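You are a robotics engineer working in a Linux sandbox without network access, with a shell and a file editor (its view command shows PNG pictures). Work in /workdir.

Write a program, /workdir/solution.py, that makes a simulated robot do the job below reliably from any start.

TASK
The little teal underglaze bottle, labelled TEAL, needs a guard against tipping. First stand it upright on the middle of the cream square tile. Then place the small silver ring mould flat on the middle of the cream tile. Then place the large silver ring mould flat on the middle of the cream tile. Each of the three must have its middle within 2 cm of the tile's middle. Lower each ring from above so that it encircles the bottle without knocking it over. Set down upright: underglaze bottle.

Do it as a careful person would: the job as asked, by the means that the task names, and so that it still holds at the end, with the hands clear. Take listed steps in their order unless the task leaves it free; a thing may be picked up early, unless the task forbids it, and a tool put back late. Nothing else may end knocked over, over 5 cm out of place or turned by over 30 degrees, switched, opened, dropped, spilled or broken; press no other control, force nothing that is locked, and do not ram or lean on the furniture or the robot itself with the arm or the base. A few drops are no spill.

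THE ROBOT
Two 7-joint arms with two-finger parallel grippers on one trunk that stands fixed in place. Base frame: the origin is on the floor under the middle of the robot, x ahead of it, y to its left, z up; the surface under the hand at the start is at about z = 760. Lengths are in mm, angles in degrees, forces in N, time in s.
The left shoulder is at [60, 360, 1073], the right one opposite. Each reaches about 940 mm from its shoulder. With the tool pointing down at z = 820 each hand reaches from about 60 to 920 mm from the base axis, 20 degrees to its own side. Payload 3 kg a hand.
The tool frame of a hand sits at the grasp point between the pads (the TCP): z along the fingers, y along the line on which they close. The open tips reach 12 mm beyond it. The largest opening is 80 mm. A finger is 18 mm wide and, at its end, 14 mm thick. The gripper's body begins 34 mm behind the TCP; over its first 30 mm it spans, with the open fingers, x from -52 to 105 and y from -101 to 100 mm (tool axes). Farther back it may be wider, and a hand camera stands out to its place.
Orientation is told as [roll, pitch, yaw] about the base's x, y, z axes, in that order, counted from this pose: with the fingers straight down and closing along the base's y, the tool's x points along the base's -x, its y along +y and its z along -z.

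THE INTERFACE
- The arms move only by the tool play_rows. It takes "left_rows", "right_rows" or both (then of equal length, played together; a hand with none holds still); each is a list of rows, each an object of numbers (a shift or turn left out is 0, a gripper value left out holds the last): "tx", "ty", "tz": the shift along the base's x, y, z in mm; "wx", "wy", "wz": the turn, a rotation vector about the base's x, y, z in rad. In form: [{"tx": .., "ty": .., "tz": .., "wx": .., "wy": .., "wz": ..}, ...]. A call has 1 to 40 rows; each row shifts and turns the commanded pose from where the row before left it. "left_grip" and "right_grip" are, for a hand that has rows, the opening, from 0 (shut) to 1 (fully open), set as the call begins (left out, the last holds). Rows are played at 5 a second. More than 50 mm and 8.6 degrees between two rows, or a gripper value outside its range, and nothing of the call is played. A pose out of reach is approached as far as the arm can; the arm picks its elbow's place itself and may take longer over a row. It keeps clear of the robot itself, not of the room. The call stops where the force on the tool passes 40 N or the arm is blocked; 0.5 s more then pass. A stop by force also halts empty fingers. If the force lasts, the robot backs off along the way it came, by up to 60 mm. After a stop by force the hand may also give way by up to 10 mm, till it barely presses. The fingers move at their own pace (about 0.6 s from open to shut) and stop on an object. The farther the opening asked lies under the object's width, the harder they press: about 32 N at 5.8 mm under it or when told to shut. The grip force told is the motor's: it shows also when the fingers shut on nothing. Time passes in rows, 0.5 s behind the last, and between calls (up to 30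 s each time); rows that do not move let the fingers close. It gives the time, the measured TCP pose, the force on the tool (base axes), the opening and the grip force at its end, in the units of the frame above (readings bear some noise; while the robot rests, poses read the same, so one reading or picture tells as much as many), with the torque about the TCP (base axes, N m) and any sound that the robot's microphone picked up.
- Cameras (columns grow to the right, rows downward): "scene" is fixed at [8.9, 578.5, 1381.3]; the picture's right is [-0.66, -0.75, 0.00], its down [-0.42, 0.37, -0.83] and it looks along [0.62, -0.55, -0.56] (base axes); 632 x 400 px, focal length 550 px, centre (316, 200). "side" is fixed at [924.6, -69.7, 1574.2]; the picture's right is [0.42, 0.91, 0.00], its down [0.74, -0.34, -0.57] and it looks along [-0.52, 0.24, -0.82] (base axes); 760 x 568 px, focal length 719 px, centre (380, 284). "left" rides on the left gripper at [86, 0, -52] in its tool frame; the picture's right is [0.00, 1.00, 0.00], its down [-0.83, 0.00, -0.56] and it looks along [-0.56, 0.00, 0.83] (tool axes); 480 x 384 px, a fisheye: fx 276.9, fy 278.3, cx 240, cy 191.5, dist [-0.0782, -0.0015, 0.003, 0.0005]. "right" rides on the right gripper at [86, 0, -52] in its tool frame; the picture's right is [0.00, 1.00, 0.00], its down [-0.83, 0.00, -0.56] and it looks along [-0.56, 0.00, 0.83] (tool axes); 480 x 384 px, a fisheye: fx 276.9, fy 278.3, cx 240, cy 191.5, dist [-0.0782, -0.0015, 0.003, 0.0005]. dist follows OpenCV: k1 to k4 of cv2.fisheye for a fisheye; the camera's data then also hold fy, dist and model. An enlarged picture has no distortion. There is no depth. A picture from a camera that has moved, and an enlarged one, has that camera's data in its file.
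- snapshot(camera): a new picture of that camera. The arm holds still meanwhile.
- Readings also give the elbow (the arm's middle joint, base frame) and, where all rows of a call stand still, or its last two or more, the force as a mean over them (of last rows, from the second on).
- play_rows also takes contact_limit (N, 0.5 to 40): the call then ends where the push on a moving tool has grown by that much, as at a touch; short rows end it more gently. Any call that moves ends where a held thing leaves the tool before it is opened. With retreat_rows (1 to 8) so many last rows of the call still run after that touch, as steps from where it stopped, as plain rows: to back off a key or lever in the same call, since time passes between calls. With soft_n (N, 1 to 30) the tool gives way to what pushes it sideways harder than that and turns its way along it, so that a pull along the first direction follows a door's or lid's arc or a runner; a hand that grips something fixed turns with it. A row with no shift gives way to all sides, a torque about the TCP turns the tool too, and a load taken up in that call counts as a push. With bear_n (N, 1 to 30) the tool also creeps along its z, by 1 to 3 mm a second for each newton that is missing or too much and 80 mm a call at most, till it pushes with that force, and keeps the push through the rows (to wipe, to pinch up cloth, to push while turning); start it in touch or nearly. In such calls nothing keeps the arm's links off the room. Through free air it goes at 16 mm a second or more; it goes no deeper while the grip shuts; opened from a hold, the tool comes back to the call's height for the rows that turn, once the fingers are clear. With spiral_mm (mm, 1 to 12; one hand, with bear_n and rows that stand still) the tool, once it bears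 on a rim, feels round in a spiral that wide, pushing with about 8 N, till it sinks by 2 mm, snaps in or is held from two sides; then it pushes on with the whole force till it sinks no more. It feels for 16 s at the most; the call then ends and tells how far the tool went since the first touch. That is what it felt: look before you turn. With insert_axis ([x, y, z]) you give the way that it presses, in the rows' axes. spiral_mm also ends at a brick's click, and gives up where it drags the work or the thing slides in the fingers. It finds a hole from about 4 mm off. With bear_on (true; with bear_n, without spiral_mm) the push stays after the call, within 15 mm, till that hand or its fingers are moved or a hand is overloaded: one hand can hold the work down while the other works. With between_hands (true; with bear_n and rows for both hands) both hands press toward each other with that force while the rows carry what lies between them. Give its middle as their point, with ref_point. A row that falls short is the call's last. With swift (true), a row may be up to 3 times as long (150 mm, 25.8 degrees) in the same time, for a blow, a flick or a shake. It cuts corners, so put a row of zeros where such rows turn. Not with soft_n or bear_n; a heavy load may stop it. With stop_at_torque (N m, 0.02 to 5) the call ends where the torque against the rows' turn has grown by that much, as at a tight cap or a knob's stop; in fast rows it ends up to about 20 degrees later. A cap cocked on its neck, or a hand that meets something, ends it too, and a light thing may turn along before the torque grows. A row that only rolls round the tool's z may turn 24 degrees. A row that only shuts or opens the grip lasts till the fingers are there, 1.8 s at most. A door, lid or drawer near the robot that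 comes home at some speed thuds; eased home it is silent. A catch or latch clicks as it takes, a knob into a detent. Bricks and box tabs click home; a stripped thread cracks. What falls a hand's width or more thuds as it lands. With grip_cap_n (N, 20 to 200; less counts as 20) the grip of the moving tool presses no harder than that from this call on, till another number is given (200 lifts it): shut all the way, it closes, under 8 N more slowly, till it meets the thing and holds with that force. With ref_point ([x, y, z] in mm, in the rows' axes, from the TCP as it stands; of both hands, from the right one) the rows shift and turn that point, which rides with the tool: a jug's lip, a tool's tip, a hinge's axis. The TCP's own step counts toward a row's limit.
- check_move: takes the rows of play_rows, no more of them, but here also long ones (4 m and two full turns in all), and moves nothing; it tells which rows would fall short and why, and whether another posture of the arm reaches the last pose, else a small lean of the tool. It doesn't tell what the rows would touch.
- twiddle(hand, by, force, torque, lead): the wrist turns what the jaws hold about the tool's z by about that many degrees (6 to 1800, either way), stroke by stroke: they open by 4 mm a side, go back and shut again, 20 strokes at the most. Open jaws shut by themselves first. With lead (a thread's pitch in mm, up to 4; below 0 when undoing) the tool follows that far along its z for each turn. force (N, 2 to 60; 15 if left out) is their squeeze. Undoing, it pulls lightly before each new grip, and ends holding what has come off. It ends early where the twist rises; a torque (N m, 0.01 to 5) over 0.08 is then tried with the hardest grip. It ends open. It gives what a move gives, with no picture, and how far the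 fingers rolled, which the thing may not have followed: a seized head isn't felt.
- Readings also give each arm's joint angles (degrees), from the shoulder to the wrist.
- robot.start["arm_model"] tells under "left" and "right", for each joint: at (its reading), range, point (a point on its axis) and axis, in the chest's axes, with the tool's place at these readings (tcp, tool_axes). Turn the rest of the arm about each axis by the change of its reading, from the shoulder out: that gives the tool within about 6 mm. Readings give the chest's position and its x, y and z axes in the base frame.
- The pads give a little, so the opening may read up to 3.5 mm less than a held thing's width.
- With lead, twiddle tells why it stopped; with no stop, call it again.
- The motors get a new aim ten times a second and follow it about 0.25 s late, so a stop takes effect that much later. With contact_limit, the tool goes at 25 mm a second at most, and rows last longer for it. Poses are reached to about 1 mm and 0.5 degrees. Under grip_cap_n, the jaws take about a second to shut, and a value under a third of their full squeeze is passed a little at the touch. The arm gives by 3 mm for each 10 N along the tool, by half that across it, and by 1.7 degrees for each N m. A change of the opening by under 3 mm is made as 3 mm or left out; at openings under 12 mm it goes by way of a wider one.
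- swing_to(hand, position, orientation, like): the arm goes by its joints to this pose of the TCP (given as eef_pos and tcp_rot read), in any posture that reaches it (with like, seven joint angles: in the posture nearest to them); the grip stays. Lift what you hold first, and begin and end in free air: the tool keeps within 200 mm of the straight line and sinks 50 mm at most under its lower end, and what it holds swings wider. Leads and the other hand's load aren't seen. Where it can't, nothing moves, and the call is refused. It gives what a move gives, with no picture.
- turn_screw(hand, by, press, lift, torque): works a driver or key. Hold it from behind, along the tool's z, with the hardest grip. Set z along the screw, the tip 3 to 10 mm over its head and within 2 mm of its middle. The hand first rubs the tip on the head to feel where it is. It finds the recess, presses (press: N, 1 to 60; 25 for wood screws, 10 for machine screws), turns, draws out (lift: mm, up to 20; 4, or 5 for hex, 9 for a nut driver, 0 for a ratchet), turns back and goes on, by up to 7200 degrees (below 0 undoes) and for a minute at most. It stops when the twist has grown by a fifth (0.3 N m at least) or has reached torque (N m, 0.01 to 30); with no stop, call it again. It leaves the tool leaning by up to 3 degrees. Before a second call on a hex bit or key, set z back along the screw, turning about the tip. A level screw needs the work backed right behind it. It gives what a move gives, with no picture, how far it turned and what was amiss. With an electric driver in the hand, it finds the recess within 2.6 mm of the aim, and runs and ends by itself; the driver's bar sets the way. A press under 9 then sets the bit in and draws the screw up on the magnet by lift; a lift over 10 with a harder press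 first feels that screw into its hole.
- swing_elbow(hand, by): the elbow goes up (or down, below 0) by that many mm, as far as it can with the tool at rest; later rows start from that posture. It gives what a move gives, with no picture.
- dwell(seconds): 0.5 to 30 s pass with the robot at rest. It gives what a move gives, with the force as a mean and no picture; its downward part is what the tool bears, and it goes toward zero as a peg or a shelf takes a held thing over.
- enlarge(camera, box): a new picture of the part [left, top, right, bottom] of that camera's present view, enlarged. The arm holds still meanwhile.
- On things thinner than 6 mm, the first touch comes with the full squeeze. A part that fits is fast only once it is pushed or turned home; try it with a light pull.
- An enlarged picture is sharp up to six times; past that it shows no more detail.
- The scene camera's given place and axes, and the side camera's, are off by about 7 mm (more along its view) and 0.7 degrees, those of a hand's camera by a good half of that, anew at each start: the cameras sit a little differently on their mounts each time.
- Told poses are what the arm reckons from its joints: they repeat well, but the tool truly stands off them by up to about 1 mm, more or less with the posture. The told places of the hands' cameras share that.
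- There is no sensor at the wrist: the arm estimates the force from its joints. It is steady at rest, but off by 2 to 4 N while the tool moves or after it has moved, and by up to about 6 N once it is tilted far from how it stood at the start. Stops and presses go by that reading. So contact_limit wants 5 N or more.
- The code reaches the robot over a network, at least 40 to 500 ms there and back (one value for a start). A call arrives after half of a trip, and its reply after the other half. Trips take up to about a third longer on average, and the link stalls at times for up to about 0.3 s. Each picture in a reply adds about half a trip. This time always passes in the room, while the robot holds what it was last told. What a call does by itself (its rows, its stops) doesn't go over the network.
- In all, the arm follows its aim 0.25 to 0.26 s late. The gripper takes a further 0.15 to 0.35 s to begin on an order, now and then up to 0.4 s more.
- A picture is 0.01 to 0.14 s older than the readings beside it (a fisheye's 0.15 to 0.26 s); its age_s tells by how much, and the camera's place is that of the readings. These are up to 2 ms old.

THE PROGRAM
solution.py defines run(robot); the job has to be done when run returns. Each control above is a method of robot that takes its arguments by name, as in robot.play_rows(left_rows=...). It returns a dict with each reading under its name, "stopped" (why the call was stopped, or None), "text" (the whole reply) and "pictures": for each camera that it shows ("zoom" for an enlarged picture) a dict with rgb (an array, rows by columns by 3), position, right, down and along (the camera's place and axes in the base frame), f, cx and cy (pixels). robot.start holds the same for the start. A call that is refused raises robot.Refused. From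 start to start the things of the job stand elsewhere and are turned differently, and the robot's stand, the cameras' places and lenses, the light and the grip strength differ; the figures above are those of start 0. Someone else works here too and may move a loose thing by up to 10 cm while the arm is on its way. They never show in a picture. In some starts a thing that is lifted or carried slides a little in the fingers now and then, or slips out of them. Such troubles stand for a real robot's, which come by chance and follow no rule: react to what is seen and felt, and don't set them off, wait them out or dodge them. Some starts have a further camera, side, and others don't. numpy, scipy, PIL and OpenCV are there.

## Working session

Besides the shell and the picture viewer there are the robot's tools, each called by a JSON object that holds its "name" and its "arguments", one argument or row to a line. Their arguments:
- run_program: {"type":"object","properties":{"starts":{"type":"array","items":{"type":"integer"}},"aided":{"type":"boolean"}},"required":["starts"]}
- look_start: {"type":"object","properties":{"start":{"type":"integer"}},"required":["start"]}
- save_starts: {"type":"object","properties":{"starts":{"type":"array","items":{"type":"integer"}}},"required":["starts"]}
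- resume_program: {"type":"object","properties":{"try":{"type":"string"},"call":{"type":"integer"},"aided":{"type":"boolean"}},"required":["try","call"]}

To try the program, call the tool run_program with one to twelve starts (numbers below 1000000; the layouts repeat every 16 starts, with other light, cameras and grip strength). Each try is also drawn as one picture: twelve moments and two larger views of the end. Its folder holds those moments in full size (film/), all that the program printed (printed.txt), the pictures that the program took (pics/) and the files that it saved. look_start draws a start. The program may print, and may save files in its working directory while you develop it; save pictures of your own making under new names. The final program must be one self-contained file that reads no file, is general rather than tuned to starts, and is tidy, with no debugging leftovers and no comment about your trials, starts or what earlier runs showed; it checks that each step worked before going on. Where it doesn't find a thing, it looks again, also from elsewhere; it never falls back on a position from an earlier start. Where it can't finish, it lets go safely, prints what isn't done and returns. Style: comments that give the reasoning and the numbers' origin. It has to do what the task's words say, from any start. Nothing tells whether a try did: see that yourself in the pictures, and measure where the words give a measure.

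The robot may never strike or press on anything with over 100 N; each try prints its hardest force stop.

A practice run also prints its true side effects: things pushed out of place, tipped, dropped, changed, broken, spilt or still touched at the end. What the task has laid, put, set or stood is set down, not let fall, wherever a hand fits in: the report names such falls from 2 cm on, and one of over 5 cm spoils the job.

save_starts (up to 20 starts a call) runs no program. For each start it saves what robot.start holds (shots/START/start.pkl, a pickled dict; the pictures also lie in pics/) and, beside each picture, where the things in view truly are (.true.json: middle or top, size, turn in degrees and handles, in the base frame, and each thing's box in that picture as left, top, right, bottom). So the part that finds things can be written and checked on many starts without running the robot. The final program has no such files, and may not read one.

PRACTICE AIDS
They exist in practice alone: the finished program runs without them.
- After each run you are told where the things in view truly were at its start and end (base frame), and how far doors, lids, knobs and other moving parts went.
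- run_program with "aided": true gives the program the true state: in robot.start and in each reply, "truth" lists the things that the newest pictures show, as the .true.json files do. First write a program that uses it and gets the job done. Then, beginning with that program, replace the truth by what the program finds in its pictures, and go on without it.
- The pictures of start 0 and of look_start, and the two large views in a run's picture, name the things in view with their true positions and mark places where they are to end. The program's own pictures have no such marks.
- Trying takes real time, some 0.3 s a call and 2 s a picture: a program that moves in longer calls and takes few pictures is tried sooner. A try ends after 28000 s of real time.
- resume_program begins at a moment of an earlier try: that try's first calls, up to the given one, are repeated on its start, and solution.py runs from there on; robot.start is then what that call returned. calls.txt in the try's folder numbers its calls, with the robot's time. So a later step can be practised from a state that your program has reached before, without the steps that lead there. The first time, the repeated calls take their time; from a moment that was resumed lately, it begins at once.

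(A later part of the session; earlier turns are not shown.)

```bash
cd /workdir && cat src/00_head.py src/10_vision.py
```

```text
"""Stand the teal bottle on the cream tile, then lower both ring moulds round it.

The bottle is 79 mm tall, but the palm lies only 46 mm behind the finger tips: a
hand that points down would meet the cap before a ring is down. So the hand
leans by 55 degrees with its camera uppermost. The palm then passes beside the
cap, and the camera looks straight down on whatever lies between the fingers.

The program works in rounds: look, do the first step that is still open, look
again. A thing that was moved, slid or slipped out is just another open step.

Lengths are in mm and angles in degrees, in the base frame unless said otherwise.
"""

from contextlib import suppress
from dataclasses import dataclass, replace
from functools import cached_property

import cv2
import numpy as np
from scipy import ndimage
from scipy.spatial.transform import Rotation

# ------------------------------------------------------------------ the things

BOTTLE, SMALL, LARGE, TILE = "teal bottle", "small ring", "large ring", "tile"
TABLE_Z = 760.0
UP = np.array([0.0, 0.0, 1.0])

# Measured sizes. The tile's "radius" is half its side.
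RADIUS = {BOTTLE: 17.5, SMALL: 26.0, LARGE: 36.0, TILE: 45.0}
HEIGHT = {BOTTLE: 79.0, SMALL: 32.0, LARGE: 32.0, TILE: 9.0}
RING_WALL = 2.0
CAP_RADIUS, CAP_FOOT, CAP_RIM = 15.0, 59.0, 77.5  # the rim lies under a small chamfer
BAND = (38.0, 54.0)  # heights of the plain teal band between label and shoulder
TILE_Z = TABLE_Z + HEIGHT[TILE]


def unit(v):
    return v / np.linalg.norm(v, axis=-1, keepdims=True)


def flat(angle):
    """The level unit vector, or vectors, at this bearing."""
    a = np.radians(angle)
    return np.stack([np.cos(a), np.sin(a), 0 * a], -1)


def bearing(v):
    return float(np.degrees(np.arctan2(v[1], v[0])))


def apart(a, b):
    """Level distance between two points."""
    return float(np.hypot(a[0] - b[0], a[1] - b[1]))


@dataclass
class Thing:
    """A thing's pose: the middle of its foot, and its axes (the third points to its top).

    `edge` and `colour` tell how well the pose matched a picture, 1 at best.
    """

    kind: str
    foot: np.ndarray
    axes: np.ndarray
    edge: float = 0.0
    colour: float = 0.0

    @property
    def score(self):
        return self.edge + 0.3 * self.colour

    def own(self, points):
        """These points in the thing's own frame."""
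        return (points - self.foot) @ self.axes

    def at(self, height):
        return self.foot + height * self.axes[:, 2]

    @property
    def middle(self):
        return self.at(HEIGHT[self.kind] / 2)

    @property
    def rims(self):
        """Points round its foot and round its top."""
        own = [RADIUS[self.kind] * flat(np.arange(0, 360, 15.0)) + height * UP
               for height in (0, HEIGHT[self.kind])]
        return self.foot + np.vstack(own) @ self.axes.T

    @property
    def lowest(self):
        return float(self.rims[:, 2].min())

    @property
    def tilt(self):
        return float(np.degrees(np.arccos(np.clip(self.axes[2, 2], -1, 1))))

    @property
    def fallen(self):
        return self.tilt > 60

    def moved(self, shift, turn=np.eye(3), pivot=None):
        """The same thing turned by a rotation matrix about a pivot or its middle, and shifted."""
        pivot = self.middle if pivot is None else pivot
        return Thing(self.kind, pivot + shift + turn @ (self.foot - pivot), turn @ self.axes)


def standing(kind, place, z, yaw=0.0):
    return Thing(kind, np.array([place[0], place[1], z], float),
                 np.column_stack([flat(yaw), flat(yaw + 90), UP]))


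def lying(kind, place, z, yaw):
    """A thing on its side, with its middle over this place and its top toward the bearing yaw."""
    middle = np.array([place[0], place[1], z + RADIUS[kind]])
    return Thing(kind, middle - HEIGHT[kind] / 2 * flat(yaw),
                 np.column_stack([flat(yaw + 90), UP, flat(yaw)]))


# -------------------------------------------------------------------- pictures

# How far down a hand camera's picture its own fingers and palm begin, as down over
# along; and how far to each side the gap between the open fingers reaches.
FINGER_SLOPE, PALM_SLOPE, GAP_SLOPE = 0.28, 0.85, 0.3


def ramp(x, low, high):
    return np.clip((x - low) / (high - low), 0, 1)


def sample(image, pixels):
    """The image at these pixels (an array of rows of column, row pairs); 0 outside it."""
    return cv2.remap(image, np.ascontiguousarray(pixels, np.float32), None, cv2.INTER_LINEAR)


def patch_sizes(mask, thinnest):
    """For each element of a mask the size of its patch, once thinner parts are taken away."""
    labels, _ = ndimage.label(ndimage.binary_opening(mask, np.ones((thinnest, thinnest))))
    return (labels > 0) * np.bincount(labels.ravel())[labels]


def edge_field(rgb, blur=1.1):
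    """Edges as (cos, sin) of twice their direction, about 1 long on an edge's crest.

    Polished metal is now brighter, now darker than what lies beside it, so only
    an edge's direction counts. Grain has no one direction and averages out.
    """
    smooth = cv2.GaussianBlur(np.log(rgb + 0.15), (0, 0), blur)
    gx, gy = (cv2.Sobel(smooth, cv2.CV_32F, *d, scale=1 / 8) for d in ((1, 0), (0, 1)))
    xx, yy, xy = (gx * gx).mean(2), (gy * gy).mean(2), (gx * gy).mean(2)
    size = np.sqrt(xx + yy) + 1e-6
    floor = 0.002 + 1.5 * min(np.median(size), 0.005)
    weight = 1 / (size * (cv2.dilate(size, np.ones((3, 3))) + floor))
    return np.dstack([(xx - yy) * weight, 2 * xy * weight]).astype(np.float32)


class View:
    """A picture with its camera. `mount` is a hand camera's measured shift and roll."""

    def __init__(self, picture, mount=None):
        self.picture = picture
        self.axes = np.array([picture[k] for k in ("right", "down", "along")], float)
        self.position = np.array(picture["position"], float)
        if mount is not None:
            shift, roll = mount
            self.position = self.position + shift @ self.axes
            self.axes = roll @ self.axes
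        self.focal = np.array([picture["f"], picture.get("fy", picture["f"])])
        self.centre = np.array([picture["cx"], picture["cy"]])
        self.size = np.array(picture["rgb"].shape[1::-1])

    def project(self, points):
        c = (points - self.position) @ self.axes.T
        if self.picture.get("model") == "fisheye":
            r = np.hypot(c[..., 0], c[..., 1]) + 1e-9
            t = np.arctan2(r, c[..., 2])
            scale = t * np.polyval([*self.picture["dist"][::-1], 1], t * t) / r
        else:
            scale = 1 / np.maximum(c[..., 2], 1.0)
        return self.centre + self.focal * c[..., :2] * scale[..., None]

    def shows(self, points, lowest=PALM_SLOPE):
        """Which points lie in the picture, and less far down it than the slope `lowest`."""
        pixels = self.project(points)
        inside = np.all((pixels > 2) & (pixels < self.size - 3), -1)
        if self.picture.get("model") == "fisheye":  # its corners are black
            inside &= np.linalg.norm(pixels - self.centre, axis=-1) < 0.55 * self.size[0]
        return inside & ((points - self.position) @ (self.axes[1] - lowest * self.axes[2]) < 0)

    def past_hand(self, points):
        """Which points show above or between the open fingers."""
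        right, _, along = np.moveaxis((points - self.position) @ self.axes.T, -1, 0)
        between = (abs(right) < GAP_SLOPE * along) & self.shows(points, 0.65)
        return between | self.shows(points, FINGER_SLOPE)

    @cached_property
    def rgb(self):
        """Colours over the white bench's, which takes out exposure and colour cast."""
        rgb = self.picture["rgb"].astype(np.float32)
        level = rgb.min(2)
        low, high = np.percentile(level, [70, 92])
        return rgb / np.maximum(np.median(rgb[(level >= low) & (level <= high)], 0), 30)

    @cached_property
    def edges(self):
        return edge_field(self.rgb)

    @cached_property
    def soft_edges(self):
        """Blurred edges, less their wider surroundings: a shadow's broad slope then drops out."""
        narrow, wide = (cv2.GaussianBlur(self.edges, (0, 0), blur) for blur in (2.5, 8))
        return 2 * (narrow - wide)

    @cached_property
    def tints(self):
        """For each kind of thing, how well each pixel has its colour, from 0 to 1."""
        r, g, b = cv2.split(cv2.GaussianBlur(self.rgb, (0, 0), 0.8) + 0.02)
        light = (r + g + b) / 3
        # Teal has little red, and blue close to green: that leaves out green and navy.
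        teal = (ramp(1 - r / g, 0.15, 0.35) * ramp(b / g, 0.62, 0.72)
                * ramp(b / g, 1.2, 1.08) * ramp(g, 0.1, 0.2))
        # Cream has 5 to 25 % less blue than the bench; wood lacks far more.
        warm = ((r + g) / 2 - b) / light
        cream = ramp(warm, 0.025, 0.06) * ramp(warm, 0.42, 0.32) * ramp(light, 0.45, 0.6)
        # Steel is grey, and darker than the bench.
        colour = (np.maximum(np.maximum(r, g), b) - np.minimum(np.minimum(r, g), b)) / light
        steel = ramp(light, 0.95, 0.8) * ramp(colour, 0.45, 0.25)
        return {BOTTLE: teal, TILE: cream, SMALL: steel, LARGE: steel}

    @cached_property
    def bare(self):
        """1 on the bare bench: patches that are light, grey, smooth and not tiny."""
        rgb = cv2.GaussianBlur(self.rgb, (0, 0), 1.2) + 0.02
        light = rgb.mean(2)
        slope = np.hypot(*np.gradient(np.log(rgb), axis=(0, 1))).max(2)
        pale = (light > 0.72) & (np.ptp(rgb, axis=2) < 0.1 * light)
        # Pale clay and paper are 4 % or more warmer than the marble.
        plain = pale & (slope < 0.045) & (rgb[..., 0] - rgb[..., 2] < 0.025 * light)
        sizes = patch_sizes(plain, 3)
        # So is the marble where it mirrors the room, but no edge parts that from the rest.
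        even = ndimage.binary_opening(pale & (slope < 0.015), np.ones((5, 5)))
        main = ndimage.binary_propagation(sizes > 5000, mask=(sizes > 0) | even)
        # A small patch may be a grey thing's top, unless it is as light as the bench.
        return (main | (patch_sizes(plain & (light > 0.9), 3) > 200)).astype(np.float32)

    @cached_property
    def trust(self):
        """A view's weight. One whose bench is washed out to white hardly shows pale things."""
        return 0.2 if np.percentile(self.picture["rgb"].min(2), 55) > 250 else 1.0


def level_grid(low, high, z, step):
    """Points of a level plane from corner low to corner high, indexed [x, y]."""
    x, y = np.meshgrid(np.arange(low[0], high[0], step), np.arange(low[1], high[1], step),
                       indexing="ij")
    return np.dstack([x, y, np.full_like(x, z, dtype=float)])


# ---------------------------------------------------------- fitting the things

def circle(radius, height, count=48):
    """Points of a circle round a thing's axis, and the tangents there."""
    angles = np.arange(count) * 360 / count
    return radius * flat(angles) + height * UP, flat(angles + 90)


def sides(radius, heights, eye):
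    """The two lines along which a cylinder's side ends, seen from the eye."""
    distance = np.hypot(eye[0], eye[1])
    if distance < 1.3 * radius:
        return np.empty((0, 3)), np.empty((0, 3))
    half = np.degrees(np.arccos(radius / distance))
    points = np.array([radius * flat(bearing(eye) + s * half) + h * UP
                       for s in (-1, 1) for h in heights])
    return points, np.tile(UP, (len(points), 1))


def passes(points, eye, radius, height):
    """Whether the line of sight to each point runs through this disc round the axis."""
    part = (height - points[:, 2]) / (eye[2] - points[:, 2] + 1e-9)
    crossing = points + part[:, None] * (eye - points)
    return (part > 0) & (part < 1) & (np.hypot(crossing[:, 0], crossing[:, 1]) < radius)


def facing(points, eye):
    return np.sum(points[:, :2] * (eye - points)[:, :2], 1) > 0


def kept(edge, keep):
    return edge[0][keep], edge[1][keep]


def ring_looks(kind, eye):
    radius, height = RADIUS[kind], HEIGHT[kind]
    bore = radius - RING_WALL
    near, far = (height, 0.0) if eye[2] > height / 2 else (0.0, height)
    far_in, far_out = circle(bore, far), circle(radius, far)
    edges = [circle(radius, near), circle(bore, near),
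             kept(far_in, passes(far_in[0], eye, bore, near)),
             kept(far_out, facing(far_out[0], eye)),
             sides(radius, np.linspace(4, height - 4, 4), eye)]
    inner, outer = circle(bore, height / 2)[0], circle(radius, height / 2)[0]
    wall = np.vstack([inner[passes(inner, eye, bore, near)], outer[facing(outer, eye)]])
    return edges, wall, np.empty((0, 3))


def bottle_looks(kind, eye):
    radius = RADIUS[kind]

    def in_sight(points):
        return ~passes(points, eye, CAP_RADIUS + 0.5, CAP_RIM)

    rim, cap_foot = circle(CAP_RADIUS, CAP_RIM), circle(CAP_RADIUS, CAP_FOOT)
    shoulder, foot = circle(radius, BAND[1]), circle(radius - 0.5, 1.0)
    body = sides(radius, np.linspace(4, BAND[1], 10), eye)
    from_above = eye[2] - CAP_RIM > 0.5 * np.hypot(eye[0], eye[1])
    edges = [kept(rim, facing(rim[0], eye) | (eye[2] > CAP_RIM)),
             kept(cap_foot, facing(cap_foot[0], eye)),
             kept(foot, facing(foot[0], eye) | (eye[2] < 0)), kept(body, in_sight(body[0])),
             kept(shoulder, from_above & ~facing(shoulder[0], eye) & in_sight(shoulder[0])
                  & ~passes(shoulder[0], eye, CAP_RADIUS, CAP_FOOT + 8)),
             sides(CAP_RADIUS, np.linspace(CAP_FOOT + 3, CAP_RIM - 1, 4), eye)]
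    band = np.vstack([circle(radius - 0.5, h, 24)[0] for h in np.linspace(*BAND, 3)])
    cap = circle(CAP_RADIUS, CAP_FOOT + 3, 24)[0]
    beside = sides(radius + 3, np.linspace(4, BAND[1], 6), eye)[0]
    return edges, band[facing(band, eye)], np.vstack([cap[facing(cap, eye)], beside])


def tile_looks(kind, eye):
    half, top = RADIUS[kind], HEIGHT[kind] * UP
    out = np.repeat(flat(np.arange(4) * 90.0), 16, 0)
    along = np.cross(UP, out)
    rim = half * out + np.tile(np.linspace(-half + 4, half - 4, 16), 4)[:, None] * along + top
    return [(rim, along)], rim - 5 * out, rim + 8 * out


# Each gives, in the thing's own frame and as seen from the eye: its edges, points
# that have its colour, and points that must not have it.
LOOKS = {BOTTLE: bottle_looks, SMALL: ring_looks, LARGE: ring_looks, TILE: tile_looks}
COLOUR_WEIGHT = {BOTTLE: 0.5, TILE: 0.3, SMALL: 0.0, LARGE: 0.0}  # a shadow is as grey as steel
LEAST_SHARE = 0.2  # with less of its outline in sight, a thing can't be told from clutter


class Outline:
    """How a thing should look in a view, and how well nearby poses match the view."""

    def __init__(self, view, thing, bottle=None, lowest=PALM_SLOPE):
        self.view, self.thing = view, thing

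        def placed(points):
            points = points @ thing.axes.T + thing.foot
            seen = view.shows(points, lowest)
            if bottle is not None:  # the bottle hides what lies behind it
                eye, behind = (bottle.own(p) for p in (view.position, points))
                for height in np.linspace(8, HEIGHT[BOTTLE], 8):
                    seen &= ~passes(behind, eye, RADIUS[BOTTLE], height)
            return points[seen], seen

        edges, inside, outside = LOOKS[thing.kind](thing.kind, thing.own(view.position))
        points, tangents = (np.vstack(part) for part in zip(*edges))
        self.points, seen = placed(points)
        self.inside, self.outside = placed(inside)[0], placed(outside)[0]
        self.share = seen.mean()
        ahead = self.points + tangents[seen] @ thing.axes.T
        along = unit(view.project(ahead) - view.project(self.points))
        self.direction = np.column_stack([along[:, 1] ** 2 - along[:, 0] ** 2,
                                          -2 * along[:, 0] * along[:, 1]])

    def match(self, shifts, turns, edges):
        """For each shift and turn: the match of the edges and of the colour, 1 at best."""
        def under(image, points):
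            middle = self.thing.middle
            moved = (points - middle) @ turns.transpose(0, 2, 1) + (middle + shifts)[:, None]
            return sample(image, self.view.project(moved))

        tint = self.view.tints[self.thing.kind]
        colour = np.zeros(len(shifts))
        for points, sign in ((self.inside, 1), (self.outside, -1)):
            if len(points):
                colour += sign * under(tint, points).mean(1)
        return (under(edges, self.points) * self.direction).sum(2).mean(1), colour


def fit(view, thing, shift, turn=(0, 0, 0), **hidden):
    """The pose near `thing` that matches the view best.

    `shift` and `turn` tell how far off the pose may be along and about each base axis.
    Random tries close in on the best: first on blurred edges, which draw from afar.
    """
    random = np.random.default_rng(0)
    spread = np.array([*shift, *turn], float)
    for edges, share in ((view.soft_edges, 1.0), (view.edges, 0.5), (view.edges, 0.25)):
        outline = Outline(view, thing, **hidden)
        if outline.share < LEAST_SHARE:
            return Thing(thing.kind, thing.foot, thing.axes)
        best, root = np.zeros(6), np.diag(spread * share)
        for _ in range(8):
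            tries = np.vstack([best, best + random.normal(size=(200, 6)) @ root])
            turns = Rotation.from_rotvec(tries[:, 3:], degrees=True).as_matrix()
            edge, colour = outline.match(tries[:, :3], turns, edges)
            order = np.argsort(-(edge + COLOUR_WEIGHT[thing.kind] * colour))[:24]
            root = np.linalg.qr(np.vstack([0.55 * root, 0.17 * (tries[order] - best)]), mode="r")
            first = order[0]
            best = tries[first]
        thing = thing.moved(best[:3], turns[first])
    return Thing(thing.kind, thing.foot, thing.axes, float(edge[first]), float(colour[first]))


def turn_slack(thing):
    """How far a thing at rest may be turned from its guess; a round one that stands looks alike."""
    return 0, 0, 5 * (thing.kind == TILE or thing.fallen)


def fit_closely(view, thing, slack, **hidden):
    """Measure a thing at rest in a close view, given its place to within `slack`."""
    turn = turn_slack(thing)
    fits = [fit(view, thing, (slack, slack, 0), turn, **hidden)]
    # A ring's inner edge can lock onto its outer one, so also try every place round about.
    outline = Outline(view, thing, **hidden)
    if outline.share >= LEAST_SHARE:
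        reach = np.full(2, 2.5 * slack)
        shifts = level_grid(-reach, reach, 0, 0.5).reshape(-1, 3)
        edge, _ = outline.match(shifts, np.eye(3)[None], view.edges)
        fits.append(fit(view, thing.moved(shifts[np.argmax(edge)]), (0.5, 0.5, 0), turn, **hidden))
    return max(fits, key=lambda found: found.edge)


def likelihood(view, kind, grid, step):
    """How much each point of a level grid looks like the middle of a standing thing.

    Laid onto the level of the thing's top, a rim is a true circle and the tile a
    true square. There is one layer for each tenth degree of the tile's turn.
    """
    radius, pixels = RADIUS[kind], view.project(grid)
    tint = sample(view.tints[kind], pixels)
    x, y = np.mgrid[-40:41, -40:41] * step
    if kind == BOTTLE:
        return cv2.GaussianBlur(tint, (0, 0), 10 / step)[None]
    if kind == TILE:
        layers = []
        for c, s, _ in flat(np.arange(0, 90, 10)):
            far = np.maximum(abs(c * x + s * y), abs(c * y - s * x))
            inner, outer = abs(far - radius + 6) < 5, abs(far - radius - 8) < 7
            layers.append(cv2.filter2D(tint, -1, inner / inner.sum() - outer / outer.sum()))
        return np.array(layers)
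    edges = edge_field(sample(view.rgb, pixels), 0.6)
    rim = np.exp(-0.5 * ((np.hypot(x, y) - radius + RING_WALL / 2) / 1.5) ** 2)
    twice = 2 * np.arctan2(x, y)
    return sum(cv2.filter2D(edges[..., i], -1, rim * part / rim.sum())
               for i, part in enumerate((np.cos(twice), np.sin(twice))))[None]


def support(tile, points):
    """The height of what lies under these points: the tile or the bench."""
    if tile is None:
        return np.full(points.shape[:-1], TABLE_Z)
    on_tile = np.abs((points - tile.foot) @ tile.axes[:, :2]).max(-1) < RADIUS[TILE]
    return np.where(on_tile, TILE_Z, TABLE_Z)


def guesses(views, kind, low, high, tile=None, count=4, step=2.0):
    """The likeliest poses, over all views, of a thing that stands between these corners."""
    grid = level_grid(np.subtract(low, 60), np.add(high, 60), TABLE_Z, step)
    grid[..., 2] = support(tile, grid)
    tops = grid + (np.mean(BAND) if kind == BOTTLE else HEIGHT[kind]) * UP
    total, weight = 0.0, 0.5
    for view in views:
        shown = view.trust * (view.shows(tops, 0.4) | view.past_hand(tops))
        # The views may disagree by 4 mm or so.
        total = total + shown * ndimage.maximum_filter(likelihood(view, kind, tops, step), (1, 4, 4))
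        weight = weight + shown
    total = total * np.all((grid[..., :2] > low) & (grid[..., :2] < high), -1) / weight
    score = cv2.GaussianBlur(total.max(0), (0, 0), 1.5)
    peaks = np.argwhere((score == ndimage.maximum_filter(score, 15)) & (score > 0.05))
    return [standing(kind, grid[i, j], grid[i, j, 2], 10.0 * np.argmax(total[:, i, j]))
            for i, j in sorted(peaks, key=lambda p: -score[tuple(p)])[:count]]


def fallen_guesses(views, kind, patches, tile=None):
    """The likeliest poses of a thing that lies on its side on one of these patches of points."""
    found = []
    for points in patches:
        place, options = points.mean(0), []
        for yaw in range(0, 360 if kind == BOTTLE else 180, 10):
            thing = lying(kind, place, support(tile, place), yaw)
            outlines = [Outline(view, thing) for view in views if view.past_hand(thing.middle)]
            matches = [outline.match(points - place, np.eye(3)[None], outline.view.soft_edges)
                       for outline in outlines if outline.share >= LEAST_SHARE]
            if matches:
                edge, colour = np.mean(matches, 0)
                score = edge + COLOUR_WEIGHT[kind] * colour
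                options.append((score.max(), yaw, points[np.argmax(score)]))
        found += [lying(kind, point, support(tile, point), yaw)
                  for _, yaw, point in sorted(options, key=lambda option: -option[0])[:4]]
    return found


def locate(views, guessed, bottle=None):
    """Each guessed pose, made to agree with the views and scored by the three best of them."""
    found = []
    for guess in guessed:
        slack = 8 if guess.kind == BOTTLE else 4
        fits = [(fit(view, guess, (slack, slack, 0), turn_slack(guess), bottle=bottle),
                 view.trust) for view in views if view.past_hand(guess.middle)]
        if fits:
            fits, trust = zip(*sorted(fits, key=lambda pair: -pair[0].score)[:3])
            agreed = [thing.foot for thing in fits if thing.score > 0.6 * fits[0].score]
            match = np.average([(thing.edge, thing.colour) for thing in fits], 0, trust)
            found.append(Thing(guess.kind, np.median(agreed or [guess.foot], 0), fits[0].axes, *match))
    return found


# The open pads show as dark blobs: how far apart their middles lie, the place between
# them in the tool's frame, and how tall they look. Fitted on rings of known place.
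PAD_SPACING, PAD_MIDDLE, PAD_HEIGHT = 85.4, np.array([4.6, 0.0, -0.6]), 22.6


def camera_mount(view, light, between_pads):
    """A hand camera's shift and roll on its mount, from where it sees the pads; or None."""
    middle = view.axes @ (between_pads - view.position)
    blobs = []
    for side in (-1, 1):
        pixel = view.project(between_pads + side * PAD_SPACING / 2 * view.axes[0])
        corner = np.maximum(pixel - 0.28 * view.focal, 0).astype(int)
        right, bottom = (pixel + 0.28 * view.focal).astype(int)
        window = light[corner[1]:bottom, corner[0]:right]
        dark, bright = np.percentile(window, [5, 65])
        mask = (window < dark + 0.4 * (bright - dark)).astype(np.uint8)
        for operation in (cv2.MORPH_CLOSE, cv2.MORPH_OPEN):
            mask = cv2.morphologyEx(mask, operation, np.ones((5, 5)))
        count, _, stats, middles = cv2.connectedComponentsWithStats(mask)
        if count < 2:
            return None
        pad = 1 + np.argmax(stats[1:, cv2.CC_STAT_AREA])
        blobs.append([*((middles[pad] + corner - view.centre) / view.focal),
                      stats[pad, cv2.CC_STAT_HEIGHT] / view.focal[1], stats[pad, cv2.CC_STAT_AREA]])
    blobs = np.array(blobs)
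    across = blobs[1, :2] - blobs[0, :2]
    depth = PAD_SPACING / np.linalg.norm(across)
    if np.any(abs(blobs[:, 2] * depth - PAD_HEIGHT) > 2) or abs(blobs[0, 3] / blobs[1, 3] - 1) > 0.15:
        return None  # something dark lay behind a pad
    roll = Rotation.from_euler("z", bearing(across), degrees=True).as_matrix()
    return middle - roll.T @ (np.array([*blobs[:, :2].mean(0), 1.0]) * depth), roll
```

```bash
cd /workdir && cat src/20_bench.py src/30_arm.py
```

```text
# ----------------------------------------------------------- room on the bench

BENCH_LOW, BENCH_HIGH = np.array([350.0, -750.0]), np.array([1050.0, 750.0])
CELL = 5.0
CELLS = level_grid(BENCH_LOW, BENCH_HIGH, TABLE_Z, CELL)


def read(chart, points):
    """What a chart of the bench's cells holds under these points."""
    index = np.rint((points[..., :2] - BENCH_LOW) / CELL).astype(int)
    index = np.clip(index, 0, np.subtract(chart.shape, 1))
    return chart[index[..., 0], index[..., 1]]


def widened(chart, margin):
    size = 2 * round(margin / CELL) + 1
    return cv2.dilate(chart, cv2.getStructuringElement(cv2.MORPH_ELLIPSE, (size, size)))


def footprint(thing, margin=0.0):
    """The cells that a thing covers."""
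    if thing.kind == TILE:
        return np.abs(thing.own(CELLS)[..., :2]).max(-1) < RADIUS[TILE] + margin
    axis = [thing.at(height) for height in np.linspace(0, HEIGHT[thing.kind], 5)]
    distances = [np.linalg.norm((CELLS - point)[..., :2], axis=-1) for point in axis]
    return np.min(distances, 0) < RADIUS[thing.kind] + margin


class Bench:
    """Where the bench is, and how high its clutter may stand, from several views.

    Space is free wherever some view sees bare bench through it. Clutter is taken
    to rise from the bench until it meets free space, so heights err on the tall side.
    """

    def __init__(self, views):
        def free(points):
            trust = np.array([view.trust * view.past_hand(points) for view in views])
            seen = np.array([sample(view.bare, view.project(points)) > 0.5 for view in views])
            return np.any(seen & (trust > 0) & (trust == trust.max(0)), 0)

        bare = free(CELLS)
        sizes = patch_sizes(bare, 1)
        largest = np.argwhere(sizes == sizes.max())
        top = np.zeros(bare.shape, np.uint8)
        cv2.fillConvexPoly(top, cv2.convexHull(largest[:, ::-1].astype(np.int32)), 1)
        self.from_edge = CELL * ndimage.distance_transform_edt(top)
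        self.clutter = np.zeros(bare.shape)
        filled = ndimage.binary_opening(~bare & (self.from_edge > 2 * CELL), np.ones((2, 2)))
        for height in range(4, 200, 4):
            if filled.any():
                self.clutter[filled] = height
                filled[filled] = ~free(CELLS[None, filled] + height * UP)[0]

    def forget(self, thing):
        """Take a known thing, with its shadow, out of the clutter."""
        self.clutter[footprint(thing, 14)] = 0
        # A patch under 20 mm square is a scrap of shadow or a vein in the marble.
        self.clutter *= patch_sizes(self.clutter > 0, 2) * CELL ** 2 > 400

    def patches_since(self, earlier, things):
        """The cells of each patch of clutter that neither an earlier chart nor a thing explains."""
        new = (self.clutter > 0) & (widened(earlier.clutter + heights(things), 5) == 0)
        labels, count = ndimage.label(patch_sizes(new, 3) * CELL ** 2 > 600)
        return [CELLS[labels == label] for label in range(1, count + 1)]


def heights(things):
    """The chart of how high these things reach above the bench."""
    charts = [footprint(thing) * (thing.rims[:, 2].max() - TABLE_Z) for thing in things]
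    return np.max([np.zeros(CELLS.shape[:2]), *charts], 0)


class Room:
    """How much room a hand has among the bench's clutter and some known things."""

    # Side margins, and what it weighs to come that near to something.
    WEIGHTS = {5: 10.0, 10: 3.0, 20: 1.0, 35: 0.4}

    def __init__(self, bench, things):
        # Part of the clutter is only shadow, while a known thing is surely there.
        layers = ((1.0, bench.clutter), (2.0, heights(things)))
        self.charts = [(margin, trust * weight, TABLE_Z + widened(chart, margin))
                       for trust, chart in layers for margin, weight in self.WEIGHTS.items()]

    def crowding(self, points):
        """0 where the points stand clear; from about 10 on they may touch something."""
        return sum(weight * np.sqrt(np.clip(read(chart, points) + margin / 5 - points[:, 2],
                                            0, 20).sum() / 20)
                   for margin, weight, chart in self.charts)

    def lift(self, points):
        """How far the points have to rise to pass 18 mm over all that lies within 20 mm."""
        return max(float(np.max(read(chart, points) + 18 - points[:, 2]))
                   for margin, _, chart in self.charts if margin == 20)


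# -------------------------------------------------------------------- the arms

WORK_LEAN, SURVEY_LEAN = 55.0, 40.0
LEAN_RANGE = (50.0, 61.0)  # leaning less, the palm meets the cap; leaning more, the bench
# A fallen thing is taken with the hand leaning backward, as far as its camera clears
# the bench. A quarter turn from there stands the thing up.
BACK_LEAN = -25.0
ROLL_RANGE = (20.0, 340.0)  # the twists that the last joint allows a hand that points down
OPEN = 80.0
LEVEL_TOOL = np.diag([-1.0, 1.0, -1.0])  # the tool's axes at roll = pitch = yaw = 0
HIGH_Z = 1080.0  # the hand then passes over a wine bottle, 300 mm tall

# Places are given for the left arm; the right one mirrors them. At REST a hand
# is out of the other arm's way.
REST, SWING_PLACE = (520, 430), (520, 260)

# The leaning hand is twisted outward (+1) or inward (-1) from the line of its arm,
# for in that line the wrist would flip. Each way is a posture of its own, named
# here by rough joint angles.
POSTURES = {1: [20, -20, 0, 150, -60, 30, -100], -1: [20, -20, 0, 150, 90, 35, 60]}


class Setback(Exception):
    """A step did not go as planned, and has to begin anew with a look."""


def tool_axes(heading, lean):
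    """The tool's axes with the fingers leaning from straight down toward the heading."""
    ahead, (c, s, _) = flat(heading), flat(lean)
    return np.column_stack([c * ahead + s * UP, flat(heading - 90), s * ahead - c * UP])


def hand_points():
    """Points on the open hand and the wrist, in the tool's frame."""
    fingers = [(x, side * (OPEN / 2 + y), z) for x in (-9, 9) for side in (-1, 1)
               for y in (0, 8, 16) for z in (12, 0, -12, -24)]
    palm = [(x, y, z) for x, z in ((20, -34), (-20, -34), (-24, -55), (-28, -78), (-32, -105))
            for y in np.linspace(-102, 102, 16)]
    boxes = [(x, y, z) for x, z in ((-52, -46), (-52, -60), (-52, -73), (-52, -86),
                                    (50, -34), (80, -34), (105, -50)) for y in (-18, 0, 18)]
    wrist = [(*(50 * flat(angle)[:2]), z) for angle in range(90, 271, 30)
             for z in range(-105, -300, -25)]
    return np.array(fingers + palm + boxes + wrist, float)


HAND = hand_points()
# In the outward posture the forearm's end hangs beside the wrist. From the arm's
# model, at long reach and the working lean: ahead of the TCP, outward of it and above it.
FOREARM = np.array([(ahead, out + offset, up) for offset in (-40, -20, 0, 20, 40)
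                    for ahead, out, up in ((-170, 157, 70), (-205, 143, 20), (-240, 135, 20))])


class Arm:
    """One arm. Its pose is a place, a heading and a lean; the jaws always close level."""

    def __init__(self, robot, name):
        self.robot, self.name = robot, name
        self.side = 1 if name == "left" else -1
        self.shoulder = np.array([60.0, 360.0 * self.side])
        self.reply = robot.start
        self.posture = None
        self.load = None  # the thing in the jaws, in the tool's frame
        self.heading = 180.0 * self.side
        self.aim_here()
        self.mount = None
        self.lens = robot.start["pictures"][name]
        camera = View(self.lens)
        self.camera_place = (camera.position - self.position) @ self.axes
        self.camera_axes = camera.axes @ self.axes

    @property
    def position(self):
        return np.array(self.reply[self.name + "_eef_pos"], float)

    @property
    def axes(self):
        turn = Rotation.from_euler("xyz", self.reply[self.name + "_tcp_rot"], degrees=True)
        return turn.as_matrix() @ LEVEL_TOOL

    @property
    def width(self):
        return self.reply[self.name + "_gripper_width"]

    @property
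    def holding(self):
        """Whether the jaws stand at the load's width; the pads give by up to 3.5 mm."""
        if self.load is None:
            return False
        radius = RADIUS[self.load.kind]
        least = CAP_RADIUS if self.load.kind == BOTTLE else radius
        return 2 * least - 6 < self.width < 2 * radius + 2

    def hold(self, thing):
        """Note where this thing lies in the hand."""
        self.load = Thing(thing.kind, (thing.foot - self.position) @ self.axes,
                          self.axes.T @ thing.axes)

    def carried(self, place=None, axes=None):
        """The load in the base frame, with the tool as it stands or at another pose."""
        if place is None:
            place, axes = self.position, self.axes
        return Thing(self.load.kind, place + axes @ self.load.foot, axes @ self.load.axes)

    def body(self, place, heading, lean, posture):
        """Points on the hand, the wrist and the forearm's end at such a pose."""
        points = HAND
        if posture == 1:
            points = np.vstack([HAND, FOREARM * [1, self.side, 1] @ tool_axes(0, WORK_LEAN)])
        return place + points @ tool_axes(heading, lean).T

    def heading_at(self, place, twist):
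        """The heading that is twisted outward by so much from the arm's line to a place."""
        return bearing(place[:2] - self.shoulder) + self.side * twist

    def reaches(self, place, twist):
        # The arm's model gives 890 mm at a twist of 20 degrees, 850 at 60 and 770 at 90.
        return 380 < apart(place, self.shoulder) < 860 - 0.02 * (twist - 20) ** 2

    def follow(self, path, step, contact=None):
        """Go through the rows (x, y, z, heading, lean) of path, `step` mm a row at most.

        Returns False where a move with a contact limit was stopped.
        """
        path = np.vstack([[*self.aim, self.heading, self.lean], path])
        legs = np.diff(path, axis=0)
        marks = np.cumsum([0, *(np.maximum(np.linalg.norm(legs[:, :3], axis=1) / step,
                                           np.linalg.norm(legs[:, 3:], axis=1) / 6) + 1e-6)])
        if contact:
            parts = np.linspace(0, 1, int(marks[-1]) + 2)
        else:  # ease in and out, so that nothing is jerked
            parts = (1 - np.cos(np.linspace(0, np.pi, int(marks[-1] * np.pi / 2) + 2))) / 2
        poses = np.column_stack([np.interp(parts[1:] * marks[-1], marks, c) for c in path.T])
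        limit = {"contact_limit": contact} if contact else {}
        for first in range(0, len(poses), 40):
            rows = [self.row_to(pose) for pose in poses[first:first + 40]]
            self.reply = self.robot.play_rows(**{self.name + "_rows": rows}, **limit)
            stopped = self.reply["stopped"]
            if stopped or np.linalg.norm(self.position - self.aim) > 8:
                self.aim_here()
                if stopped and contact:
                    return False
                raise Setback(f"the {self.name} arm stopped: {stopped or 'out of reach'}")
        return True

    def row_to(self, pose):
        """The row that leads on to this pose. Rows count from the last aim, not the reading."""
        place, axes = pose[:3], tool_axes(*pose[3:])
        turn = Rotation.from_matrix(axes @ self.aim_axes.T).as_rotvec()
        row = dict(zip(("tx", "ty", "tz", "wx", "wy", "wz"), map(float, [*place - self.aim, *turn])))
        self.aim, self.aim_axes, (self.heading, self.lean) = place, axes, pose[3:]
        return row

    def aim_here(self):
        """After a stop, the aim is where the tool came to rest."""
        self.aim, self.aim_axes = self.position, self.axes
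        self.heading += (bearing(self.aim_axes[:, 1]) + 90 - self.heading + 180) % 360 - 180
        self.lean = bearing((-self.aim_axes[2, 2], self.aim_axes[2, 0]))

    def shift(self, by, step=15.0, contact=None):
        return self.follow([[*self.aim + by, self.heading, self.lean]], step, contact)

    def high_pose(self, place, posture=1, lean=SURVEY_LEAN):
        place = np.array([place[0], place[1] * self.side, HIGH_Z])
        return np.array([*place, self.heading_at(place, 35 * posture), lean])

    def go_high(self, place, lean=SURVEY_LEAN):
        self.follow([self.high_pose(place, self.posture, lean)], 40)

    def take_posture(self, posture):
        """Swing into the other posture, high up and near the robot."""
        if posture == self.posture:
            return
        if self.posture is None:  # as the job begins, the other hand may be near
            self.shift(max(HIGH_Z - self.aim[2], 0) * UP, 40)
            pose = self.high_pose(REST)
        else:
            self.go_high(SWING_PLACE, WORK_LEAN)
            pose = self.high_pose(SWING_PLACE, posture, WORK_LEAN)
        turn = Rotation.from_matrix(tool_axes(*pose[3:]) @ LEVEL_TOOL)
        self.reply = self.robot.swing_to(hand=self.name, position=pose[:3].tolist(),
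                                         orientation=turn.as_euler("xyz", degrees=True).tolist(),
                                         like=POSTURES[posture])
        self.row_to(pose)
        self.posture = posture
        if np.linalg.norm(self.position - self.aim) > 8:
            self.aim_here()
            self.posture = None
            raise Setback(f"the {self.name} arm stopped in its swing")

    def rest(self):
        self.take_posture(1)
        self.go_high(REST)

    def grip(self, opening):
        self.reply = self.robot.play_rows(**{self.name + "_rows": [{}],
                                             self.name + "_grip": min(opening / OPEN, 1.0)})

    def let_go(self):
        """Open in small steps: a pad that leaves fast drags a light thing along."""
        width = self.width
        for wider in (4, 8, 16):
            if 10 < width < OPEN - wider - 2:
                self.grip(width + wider)
        self.grip(OPEN)
        self.load = None

    def look(self, point=None, radius=None):
        """A new view from the hand camera: all of it, or the ball round a point enlarged."""
        if point is None:
            return View(self.robot.snapshot(camera=self.name)["pictures"][self.name], self.mount)
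        right, down, along = self.camera_axes @ self.axes.T
        camera = View(dict(self.lens, right=right, down=down, along=along,
                           position=self.position + self.axes @ self.camera_place), self.mount)
        half = camera.focal[0] * radius / np.linalg.norm(point - camera.position)
        middle = np.clip(camera.project(point), 0, camera.size)
        box = np.clip([middle - half, middle + half], 0, camera.size).ravel().tolist()
        return View(self.robot.enlarge(camera=self.name, box=box)["pictures"]["zoom"], self.mount)

    def measure_camera(self):
        """The camera sits some mm off its told place: find that from where it sees the pads.

        The pads stay put in the picture while the hand moves, so the brightest of
        a few pictures shows them against bare bench.
        """
        lights = []
        for place in ((700, 120), (730, 230), (690, 320), (750, 380), (760, 150), (600, 250)):
            self.go_high(place, WORK_LEAN)
            view = self.look(self.position, 68)
            light = view.picture["rgb"].max(2).astype(np.float32)
            lights.append(cv2.GaussianBlur(light, (0, 0), 1))
            if len(lights) >= 3:
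                self.mount = camera_mount(view, np.max(lights, 0),
                                          self.position + self.axes @ PAD_MIDDLE)
                if self.mount is not None:
                    return
```

```bash
cd /workdir && sed -n 1,290p src/40_job.py
```

```text
# --------------------------------------------------------------------- the job

ORDER = (BOTTLE, SMALL, LARGE)
KINDS = (TILE, BOTTLE, LARGE, SMALL)  # each helps to find the next: it bears, hides or mimics it

# The hand's lowest corner hangs 17 mm under the TCP, so a grip 27 mm up clears the bench
# by 10 mm. The bottle is gripped above its middle, and so hangs upright by itself.
GRIP_HEIGHT = {BOTTLE: 45.0, SMALL: 27.0, LARGE: 27.0}
SHORT_OF_AXIS = 5.0  # still well on the pads, and the palm stays 7 mm off the cap
MOST_SLIDE = {BOTTLE: 25.0, SMALL: 15.0, LARGE: 15.0}  # beyond this, only the pads' corners hold
LOOK_Z = 920.0  # the hand then clears the bottle on the tile by over 50 mm

# From where each hand surveys the bench. One place lies across the middle, so that
# either camera can stand in for the other.
STATIONS = ((510, 120), (560, -130), (710, 270))
LOW_STATIONS = ((530, 60), (680, 60), (680, 280), (530, 280))
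SEARCH_LOW, SEARCH_HIGH = np.array([420.0, -640.0]), np.array([960.0, 640.0])

# In a close view, the edges match by 0.6 to 0.9 at a thing's true place (the bottle's from
# 0.45 on) and mostly by under 0.4 elsewhere. Wide views need the colour too, so theirs is a score.
CONFIRMED = {BOTTLE: 0.38, SMALL: 0.52, LARGE: 0.52, TILE: 0.42}
PLAUSIBLE = {BOTTLE: 0.4, SMALL: 0.6, LARGE: 0.6, TILE: 0.6}

TOLERANCE = 16.0  # the task's 20 mm, less the error of measuring
CENTRED = 8.0  # a bottle this near the middle leaves the large ring wholly on the tile
CRAMPED = 12.0  # the cost of a plan in which the hand may touch something
MOST_ROUNDS = 20


@dataclass
class Plan:
    """A way to move a thing. Its cost is endless where no arm reaches."""

    kind: str
    cost: float = np.inf
    arm: Arm = None
    posture: int = 1
    pick_heading: float = 0.0
    put_heading: float = 0.0
    spot: Thing = None  # where it is set aside, if it doesn't go to the tile


def grip_place(thing, heading):
    """Where the TCP goes: a fallen thing is taken from above, a standing one from the side."""
    toward_hand = UP if thing.fallen else -flat(heading)
    return thing.at(GRIP_HEIGHT[thing.kind]) + SHORT_OF_AXIS * toward_hand


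class Job:
    def __init__(self, robot):
        self.robot = robot
        self.arms = [Arm(robot, "left"), Arm(robot, "right")]
        self.things = {}
        self.bench = self.first_bench = None
        self.measured = set()  # things whose pose comes from a close view
        self.set_down = set()  # things set on the tile; one that merely fell there doesn't count
        self.tries = dict.fromkeys(ORDER, 0)
        self.doubted = []  # things that the survey found, but a close look did not

    # Looking

    def survey(self, offset):
        """Look over the bench with both hands, from their stations moved by this offset."""
        views = []
        for arm in self.arms:
            for station in (*np.add(STATIONS, offset), REST):
                arm.go_high(station)
                views.append(arm.look())
        self.bench = Bench(views)
        for kind in KINDS:
            self.find(views, kind)
        missing = [kind for kind in KINDS if kind not in self.things]
        if missing:  # from nearer, things show larger and less dark floor sways the exposure
            views = [view for arm in self.arms for view in self.look_low(arm, offset)]
            for kind in missing:
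                self.find(views, kind)
        for thing in self.things.values():
            self.bench.forget(thing)
        self.first_bench = self.first_bench or self.bench

    def look_low(self, arm, offset):
        views = []
        for station in np.add(LOW_STATIONS, offset):
            *place, heading, lean = arm.high_pose(station)
            self.travel(arm, [*place[:2], LOOK_Z], heading, self.room(), lean, step=35)
            views.append(arm.look())
        self.clear(arm)
        return views

    def find(self, views, kind, low=SEARCH_LOW, high=SEARCH_HIGH):
        """Note where a thing is in these wide views, or forget it if they don't show it."""
        known = self.things.pop(kind, None)
        tile, bottle = self.things.get(TILE), self.things.get(BOTTLE)

        def unmoved(thing):  # wide views err by up to 6 mm
            return known is not None and apart(known.foot, thing.foot) < 8

        def belief(thing):
            if unmoved(thing):
                return thing.score + 0.15
            if kind == SMALL and LARGE in self.things:  # half of a large rim looks like a small one
                return thing.score - 0.15 * (apart(self.things[LARGE].foot, thing.foot) < RADIUS[LARGE])
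            return thing.score

        def doubts(thing):
            return sum((other.kind, other.fallen) == (kind, thing.fallen)
                       and apart(other.foot, thing.foot) < 15 for other in self.doubted)

        guessed = guesses(views, kind, low, high, tile) + ([known] if known else [])
        found = locate(views, guessed, bottle)
        still_there = any(unmoved(thing) and thing.score > PLAUSIBLE[kind] for thing in found)
        if kind != TILE and self.first_bench and not still_there:  # it may have fallen over
            patches = self.bench.patches_since(self.first_bench, self.things.values())
            found += locate(views, fallen_guesses(views, kind, patches, tile), bottle)
        best = max((thing for thing in found if belief(thing) > PLAUSIBLE[kind]),
                   key=lambda thing: belief(thing) - 0.2 * doubts(thing), default=None)
        if best is None:
            self.measured.discard(kind)
        elif kind in self.measured and unmoved(best):
            self.things[kind] = known  # what was measured close up is worth more
        else:
            self.measured.discard(kind)
            self.things[kind] = best

    def confirm(self, view, kind, slack=4, **hidden):
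        """Measure a thing anew in a close view; False if it isn't where it was thought to be."""
        thing = self.things[kind]
        if kind != BOTTLE:
            hidden.setdefault("bottle", self.things.get(BOTTLE))
        thing = fit_closely(view, thing, slack, **hidden)
        if kind in (SMALL, LARGE) and thing.edge < 0.6:  # it may lean on something
            leaning = fit(view, thing, (2, 2, 3), (6, 6, 0), **hidden)
            if leaning.edge > thing.edge + 0.15 and TABLE_Z - 3 < leaning.lowest < TILE_Z + 3:
                thing = leaning
        if thing.edge < CONFIRMED[kind]:
            self.measured.discard(kind)
            return False
        self.things[kind] = thing
        self.measured.add(kind)
        return True

    def check_load(self, arm):
        """See how the load lies in the hand now, since it may have slid. Returns the view."""
        kind = arm.load.kind
        if not arm.holding:
            raise Setback(f"the {kind} is not in the hand")
        view = arm.look(arm.position, 55)
        expected = arm.carried()
        best = fit(view, expected, (2, 2, 3))
        if kind != BOTTLE:  # both rims of a ring are in sight, which tells how it leans
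            leaning = fit(view, best, (1, 1, 2), (4, 4, 0))
            best = leaning if leaning.edge > best.edge + 0.05 else best
        # Only the bottle's cap shows from here, which hardly tells a tilt: try plain slides first.
        hinge = arm.axes[:, 1]
        for tilt in (0, 15, -15, 30, -30):
            if best.edge > 0.6:
                break
            turn = Rotation.from_rotvec(tilt * hinge, degrees=True).as_matrix()
            for slide in range(0, 50, 8):
                start = expected.moved(-slide * UP, turn, arm.position)
                other = fit(view, start, (3, 3, 4), (4 * abs(hinge) if tilt else (0, 0, 0)))
                if other.edge > best.edge + (0.05 if tilt else 0):
                    best = other
        if best.edge < 0.4:
            raise Setback(f"I can't see how the {kind} lies in the hand")
        arm.hold(best)
        return view

    # Deciding

    def in_place(self, kind):
        if kind not in self.measured & self.set_down or TILE not in self.things:
            return False
        thing = self.things[kind]
        # Until a ring is round it, the bottle is easily set down a second time.
        strict = kind == BOTTLE and self.tries[BOTTLE] < 3 and not self.tries[SMALL]
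        return (thing.tilt < 5 and abs(thing.foot[2] - TILE_Z) < 5
                and apart(thing.foot, self.things[TILE].foot) < (CENTRED if strict else TOLERANCE))

    def open_steps(self):
        return [kind for kind in ORDER if not self.in_place(kind)]

    @staticmethod
    def guides(kind):
        """What a thing is centred on: the tile, or whatever it has to pass over."""
        return ORDER[:ORDER.index(kind)] or (TILE,)

    def goal(self, kind):
        place = np.mean([self.things[guide].foot for guide in self.guides(kind)], 0)
        return standing(kind, place, TILE_Z)

    def next_move(self, kind):
        """The plan for the move that comes next toward placing this thing."""
        for needed in (TILE, kind):
            if needed not in self.things:
                raise Setback(f"I can't find the {needed}")
        thing, goal = self.things[kind], self.goal(kind)
        for other in ORDER[:ORDER.index(kind):-1]:  # a later ring may be in the way
            ring = self.things.get(other)
            if ring and (apart(ring.foot, thing.foot) < RADIUS[other]
                         or apart(ring.foot, goal.foot) < RADIUS[other] + RADIUS[kind] + 15):
                return self.plan_aside(ring, goal)
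        plan = self.plan(thing, goal)
        if plan.cost > CRAMPED:  # one arm may bring it nearer, and the other take it on
            relay = self.plan_aside(thing, goal)
            plan = relay if relay.cost < plan.cost - 5 else plan
        return plan

    def room(self, *without):
        return Room(self.bench, [t for kind, t in self.things.items() if kind not in without])

    def nested(self, thing):
        """The thing's kind, and whatever stands inside it."""
        return [thing.kind, *(kind for kind in ORDER if kind in self.things
                              and apart(self.things[kind].foot, thing.foot) < RADIUS[thing.kind])]

    @staticmethod
    def best_heading(arm, posture, thing, room):
        """The cost and heading of the roomiest way for this hand to hold a thing there."""
        options = [(np.inf, 0.0)]
        for twist in range(25, 91, 5):
            if arm.reaches(thing.foot, twist):
                heading = arm.heading_at(thing.foot, posture * twist)
                points = arm.body(grip_place(thing, heading), heading, WORK_LEAN, posture)
                # All else equal: an easy wrist, and a hand that comes from the bench's front.
                ease = abs(twist - 40) / 30 + max(abs(heading) - 45, 0) / 20
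                options.append((room.crowding(points) + ease, heading))
        return min(options)

    def fallen_heading(self, arm, thing):
        """The cost and heading of this hand's best way to take a fallen thing from its foot's end."""
        room, options = self.room(thing.kind), []
        for flip in (0,) if thing.kind == BOTTLE else (0, 180):  # a ring's ends are alike
            yaw = bearing(thing.axes[:, 2]) + flip
            twist = arm.side * (yaw - arm.heading_at(thing.middle, 0)) % 360
            heading = arm.heading_at(thing.middle, np.clip(twist, *ROLL_RANGE))
            place = grip_place(lying(thing.kind, thing.middle, thing.lowest, heading), heading)
            # The wrist leans out toward the heading, by 110 mm.
            stretch = max(apart(p, arm.shoulder) for p in (place, place + 110 * flat(heading)))
            cost = room.crowding(arm.body(place, heading, BACK_LEAN, 1)) + abs(twist - 150) / 50
            options.append((cost + max(stretch - 700, 0) / 20 if stretch < 800 else np.inf, heading))
        return min(options)

    def plan(self, thing, goal):
        """The roomiest way for one arm to take a thing to a goal."""
        ends = [(end, self.room(*self.nested(end))) for end in (thing, goal)]
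        plans = []
        for arm in self.arms:
            for posture in POSTURES:
                pick, put = (self.best_heading(arm, posture, *end) for end in ends)
                stretch = max(apart(end.foot, arm.shoulder) for end, _ in ends)
                cost = pick[0] + put[0] + (posture != 1) + max(stretch - 750, 0) / 50
                plans.append(Plan(thing.kind, cost, arm, posture, pick[1], put[1]))
        return min(plans, key=lambda plan: plan.cost)

    def free_spots(self, kind, near, arms):
        """Bare places in reach of these arms, the roomy ones near a point first."""
        taken = self.bench.clutter + heights(t for k, t in self.things.items() if k != kind) > 0
        space = np.minimum(CELL * ndimage.distance_transform_edt(~taken), self.bench.from_edge)
        cells, space = CELLS[::4, ::4].reshape(-1, 3), space[::4, ::4].ravel()
        cost = np.linalg.norm(cells - near, axis=1) + 4 * np.maximum(RADIUS[kind] + 80 - space, 0)
        return [standing(kind, cells[i], TABLE_Z) for i in np.argsort(cost)
                if space[i] > RADIUS[kind] + 15 and all(arm.reaches(cells[i], 60) for arm in arms)]

    def plan_aside(self, thing, goal):
        """A plan to set a thing down near its goal, where both arms reach it."""
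        plans = [Plan(thing.kind)]
        for rank, spot in enumerate(self.free_spots(thing.kind, goal.foot, self.arms)[:30]):
            there, onward = self.plan(thing, spot), self.plan(spot, goal)
            plans.append(replace(there, cost=there.cost + onward.cost + rank / 10, spot=spot))
        return min(plans, key=lambda plan: plan.cost)

    # Moving

    def travel(self, arm, place, heading, room, lean=WORK_LEAN, step=15.0):
        """Go to a place, but higher wherever the hand or its load needs that.

        A load must not be able to fall far. So it is kept low all the way, on a
        path that bows round other things and away from the bench's edge.
        """
        length = apart(arm.aim, place)
        count = int(length / 12 + (abs(heading - arm.heading) + abs(lean - arm.lean)) / 4) + 2
        sideways = np.outer(np.sin(np.linspace(0, np.pi, count)),
                            flat(bearing(np.subtract(place, arm.aim)) + 90))

        def bowed(bow):
            path = np.linspace([*arm.aim, arm.heading, arm.lean], [*place, heading, lean], count)
            path[:, :3] += bow * sideways
```

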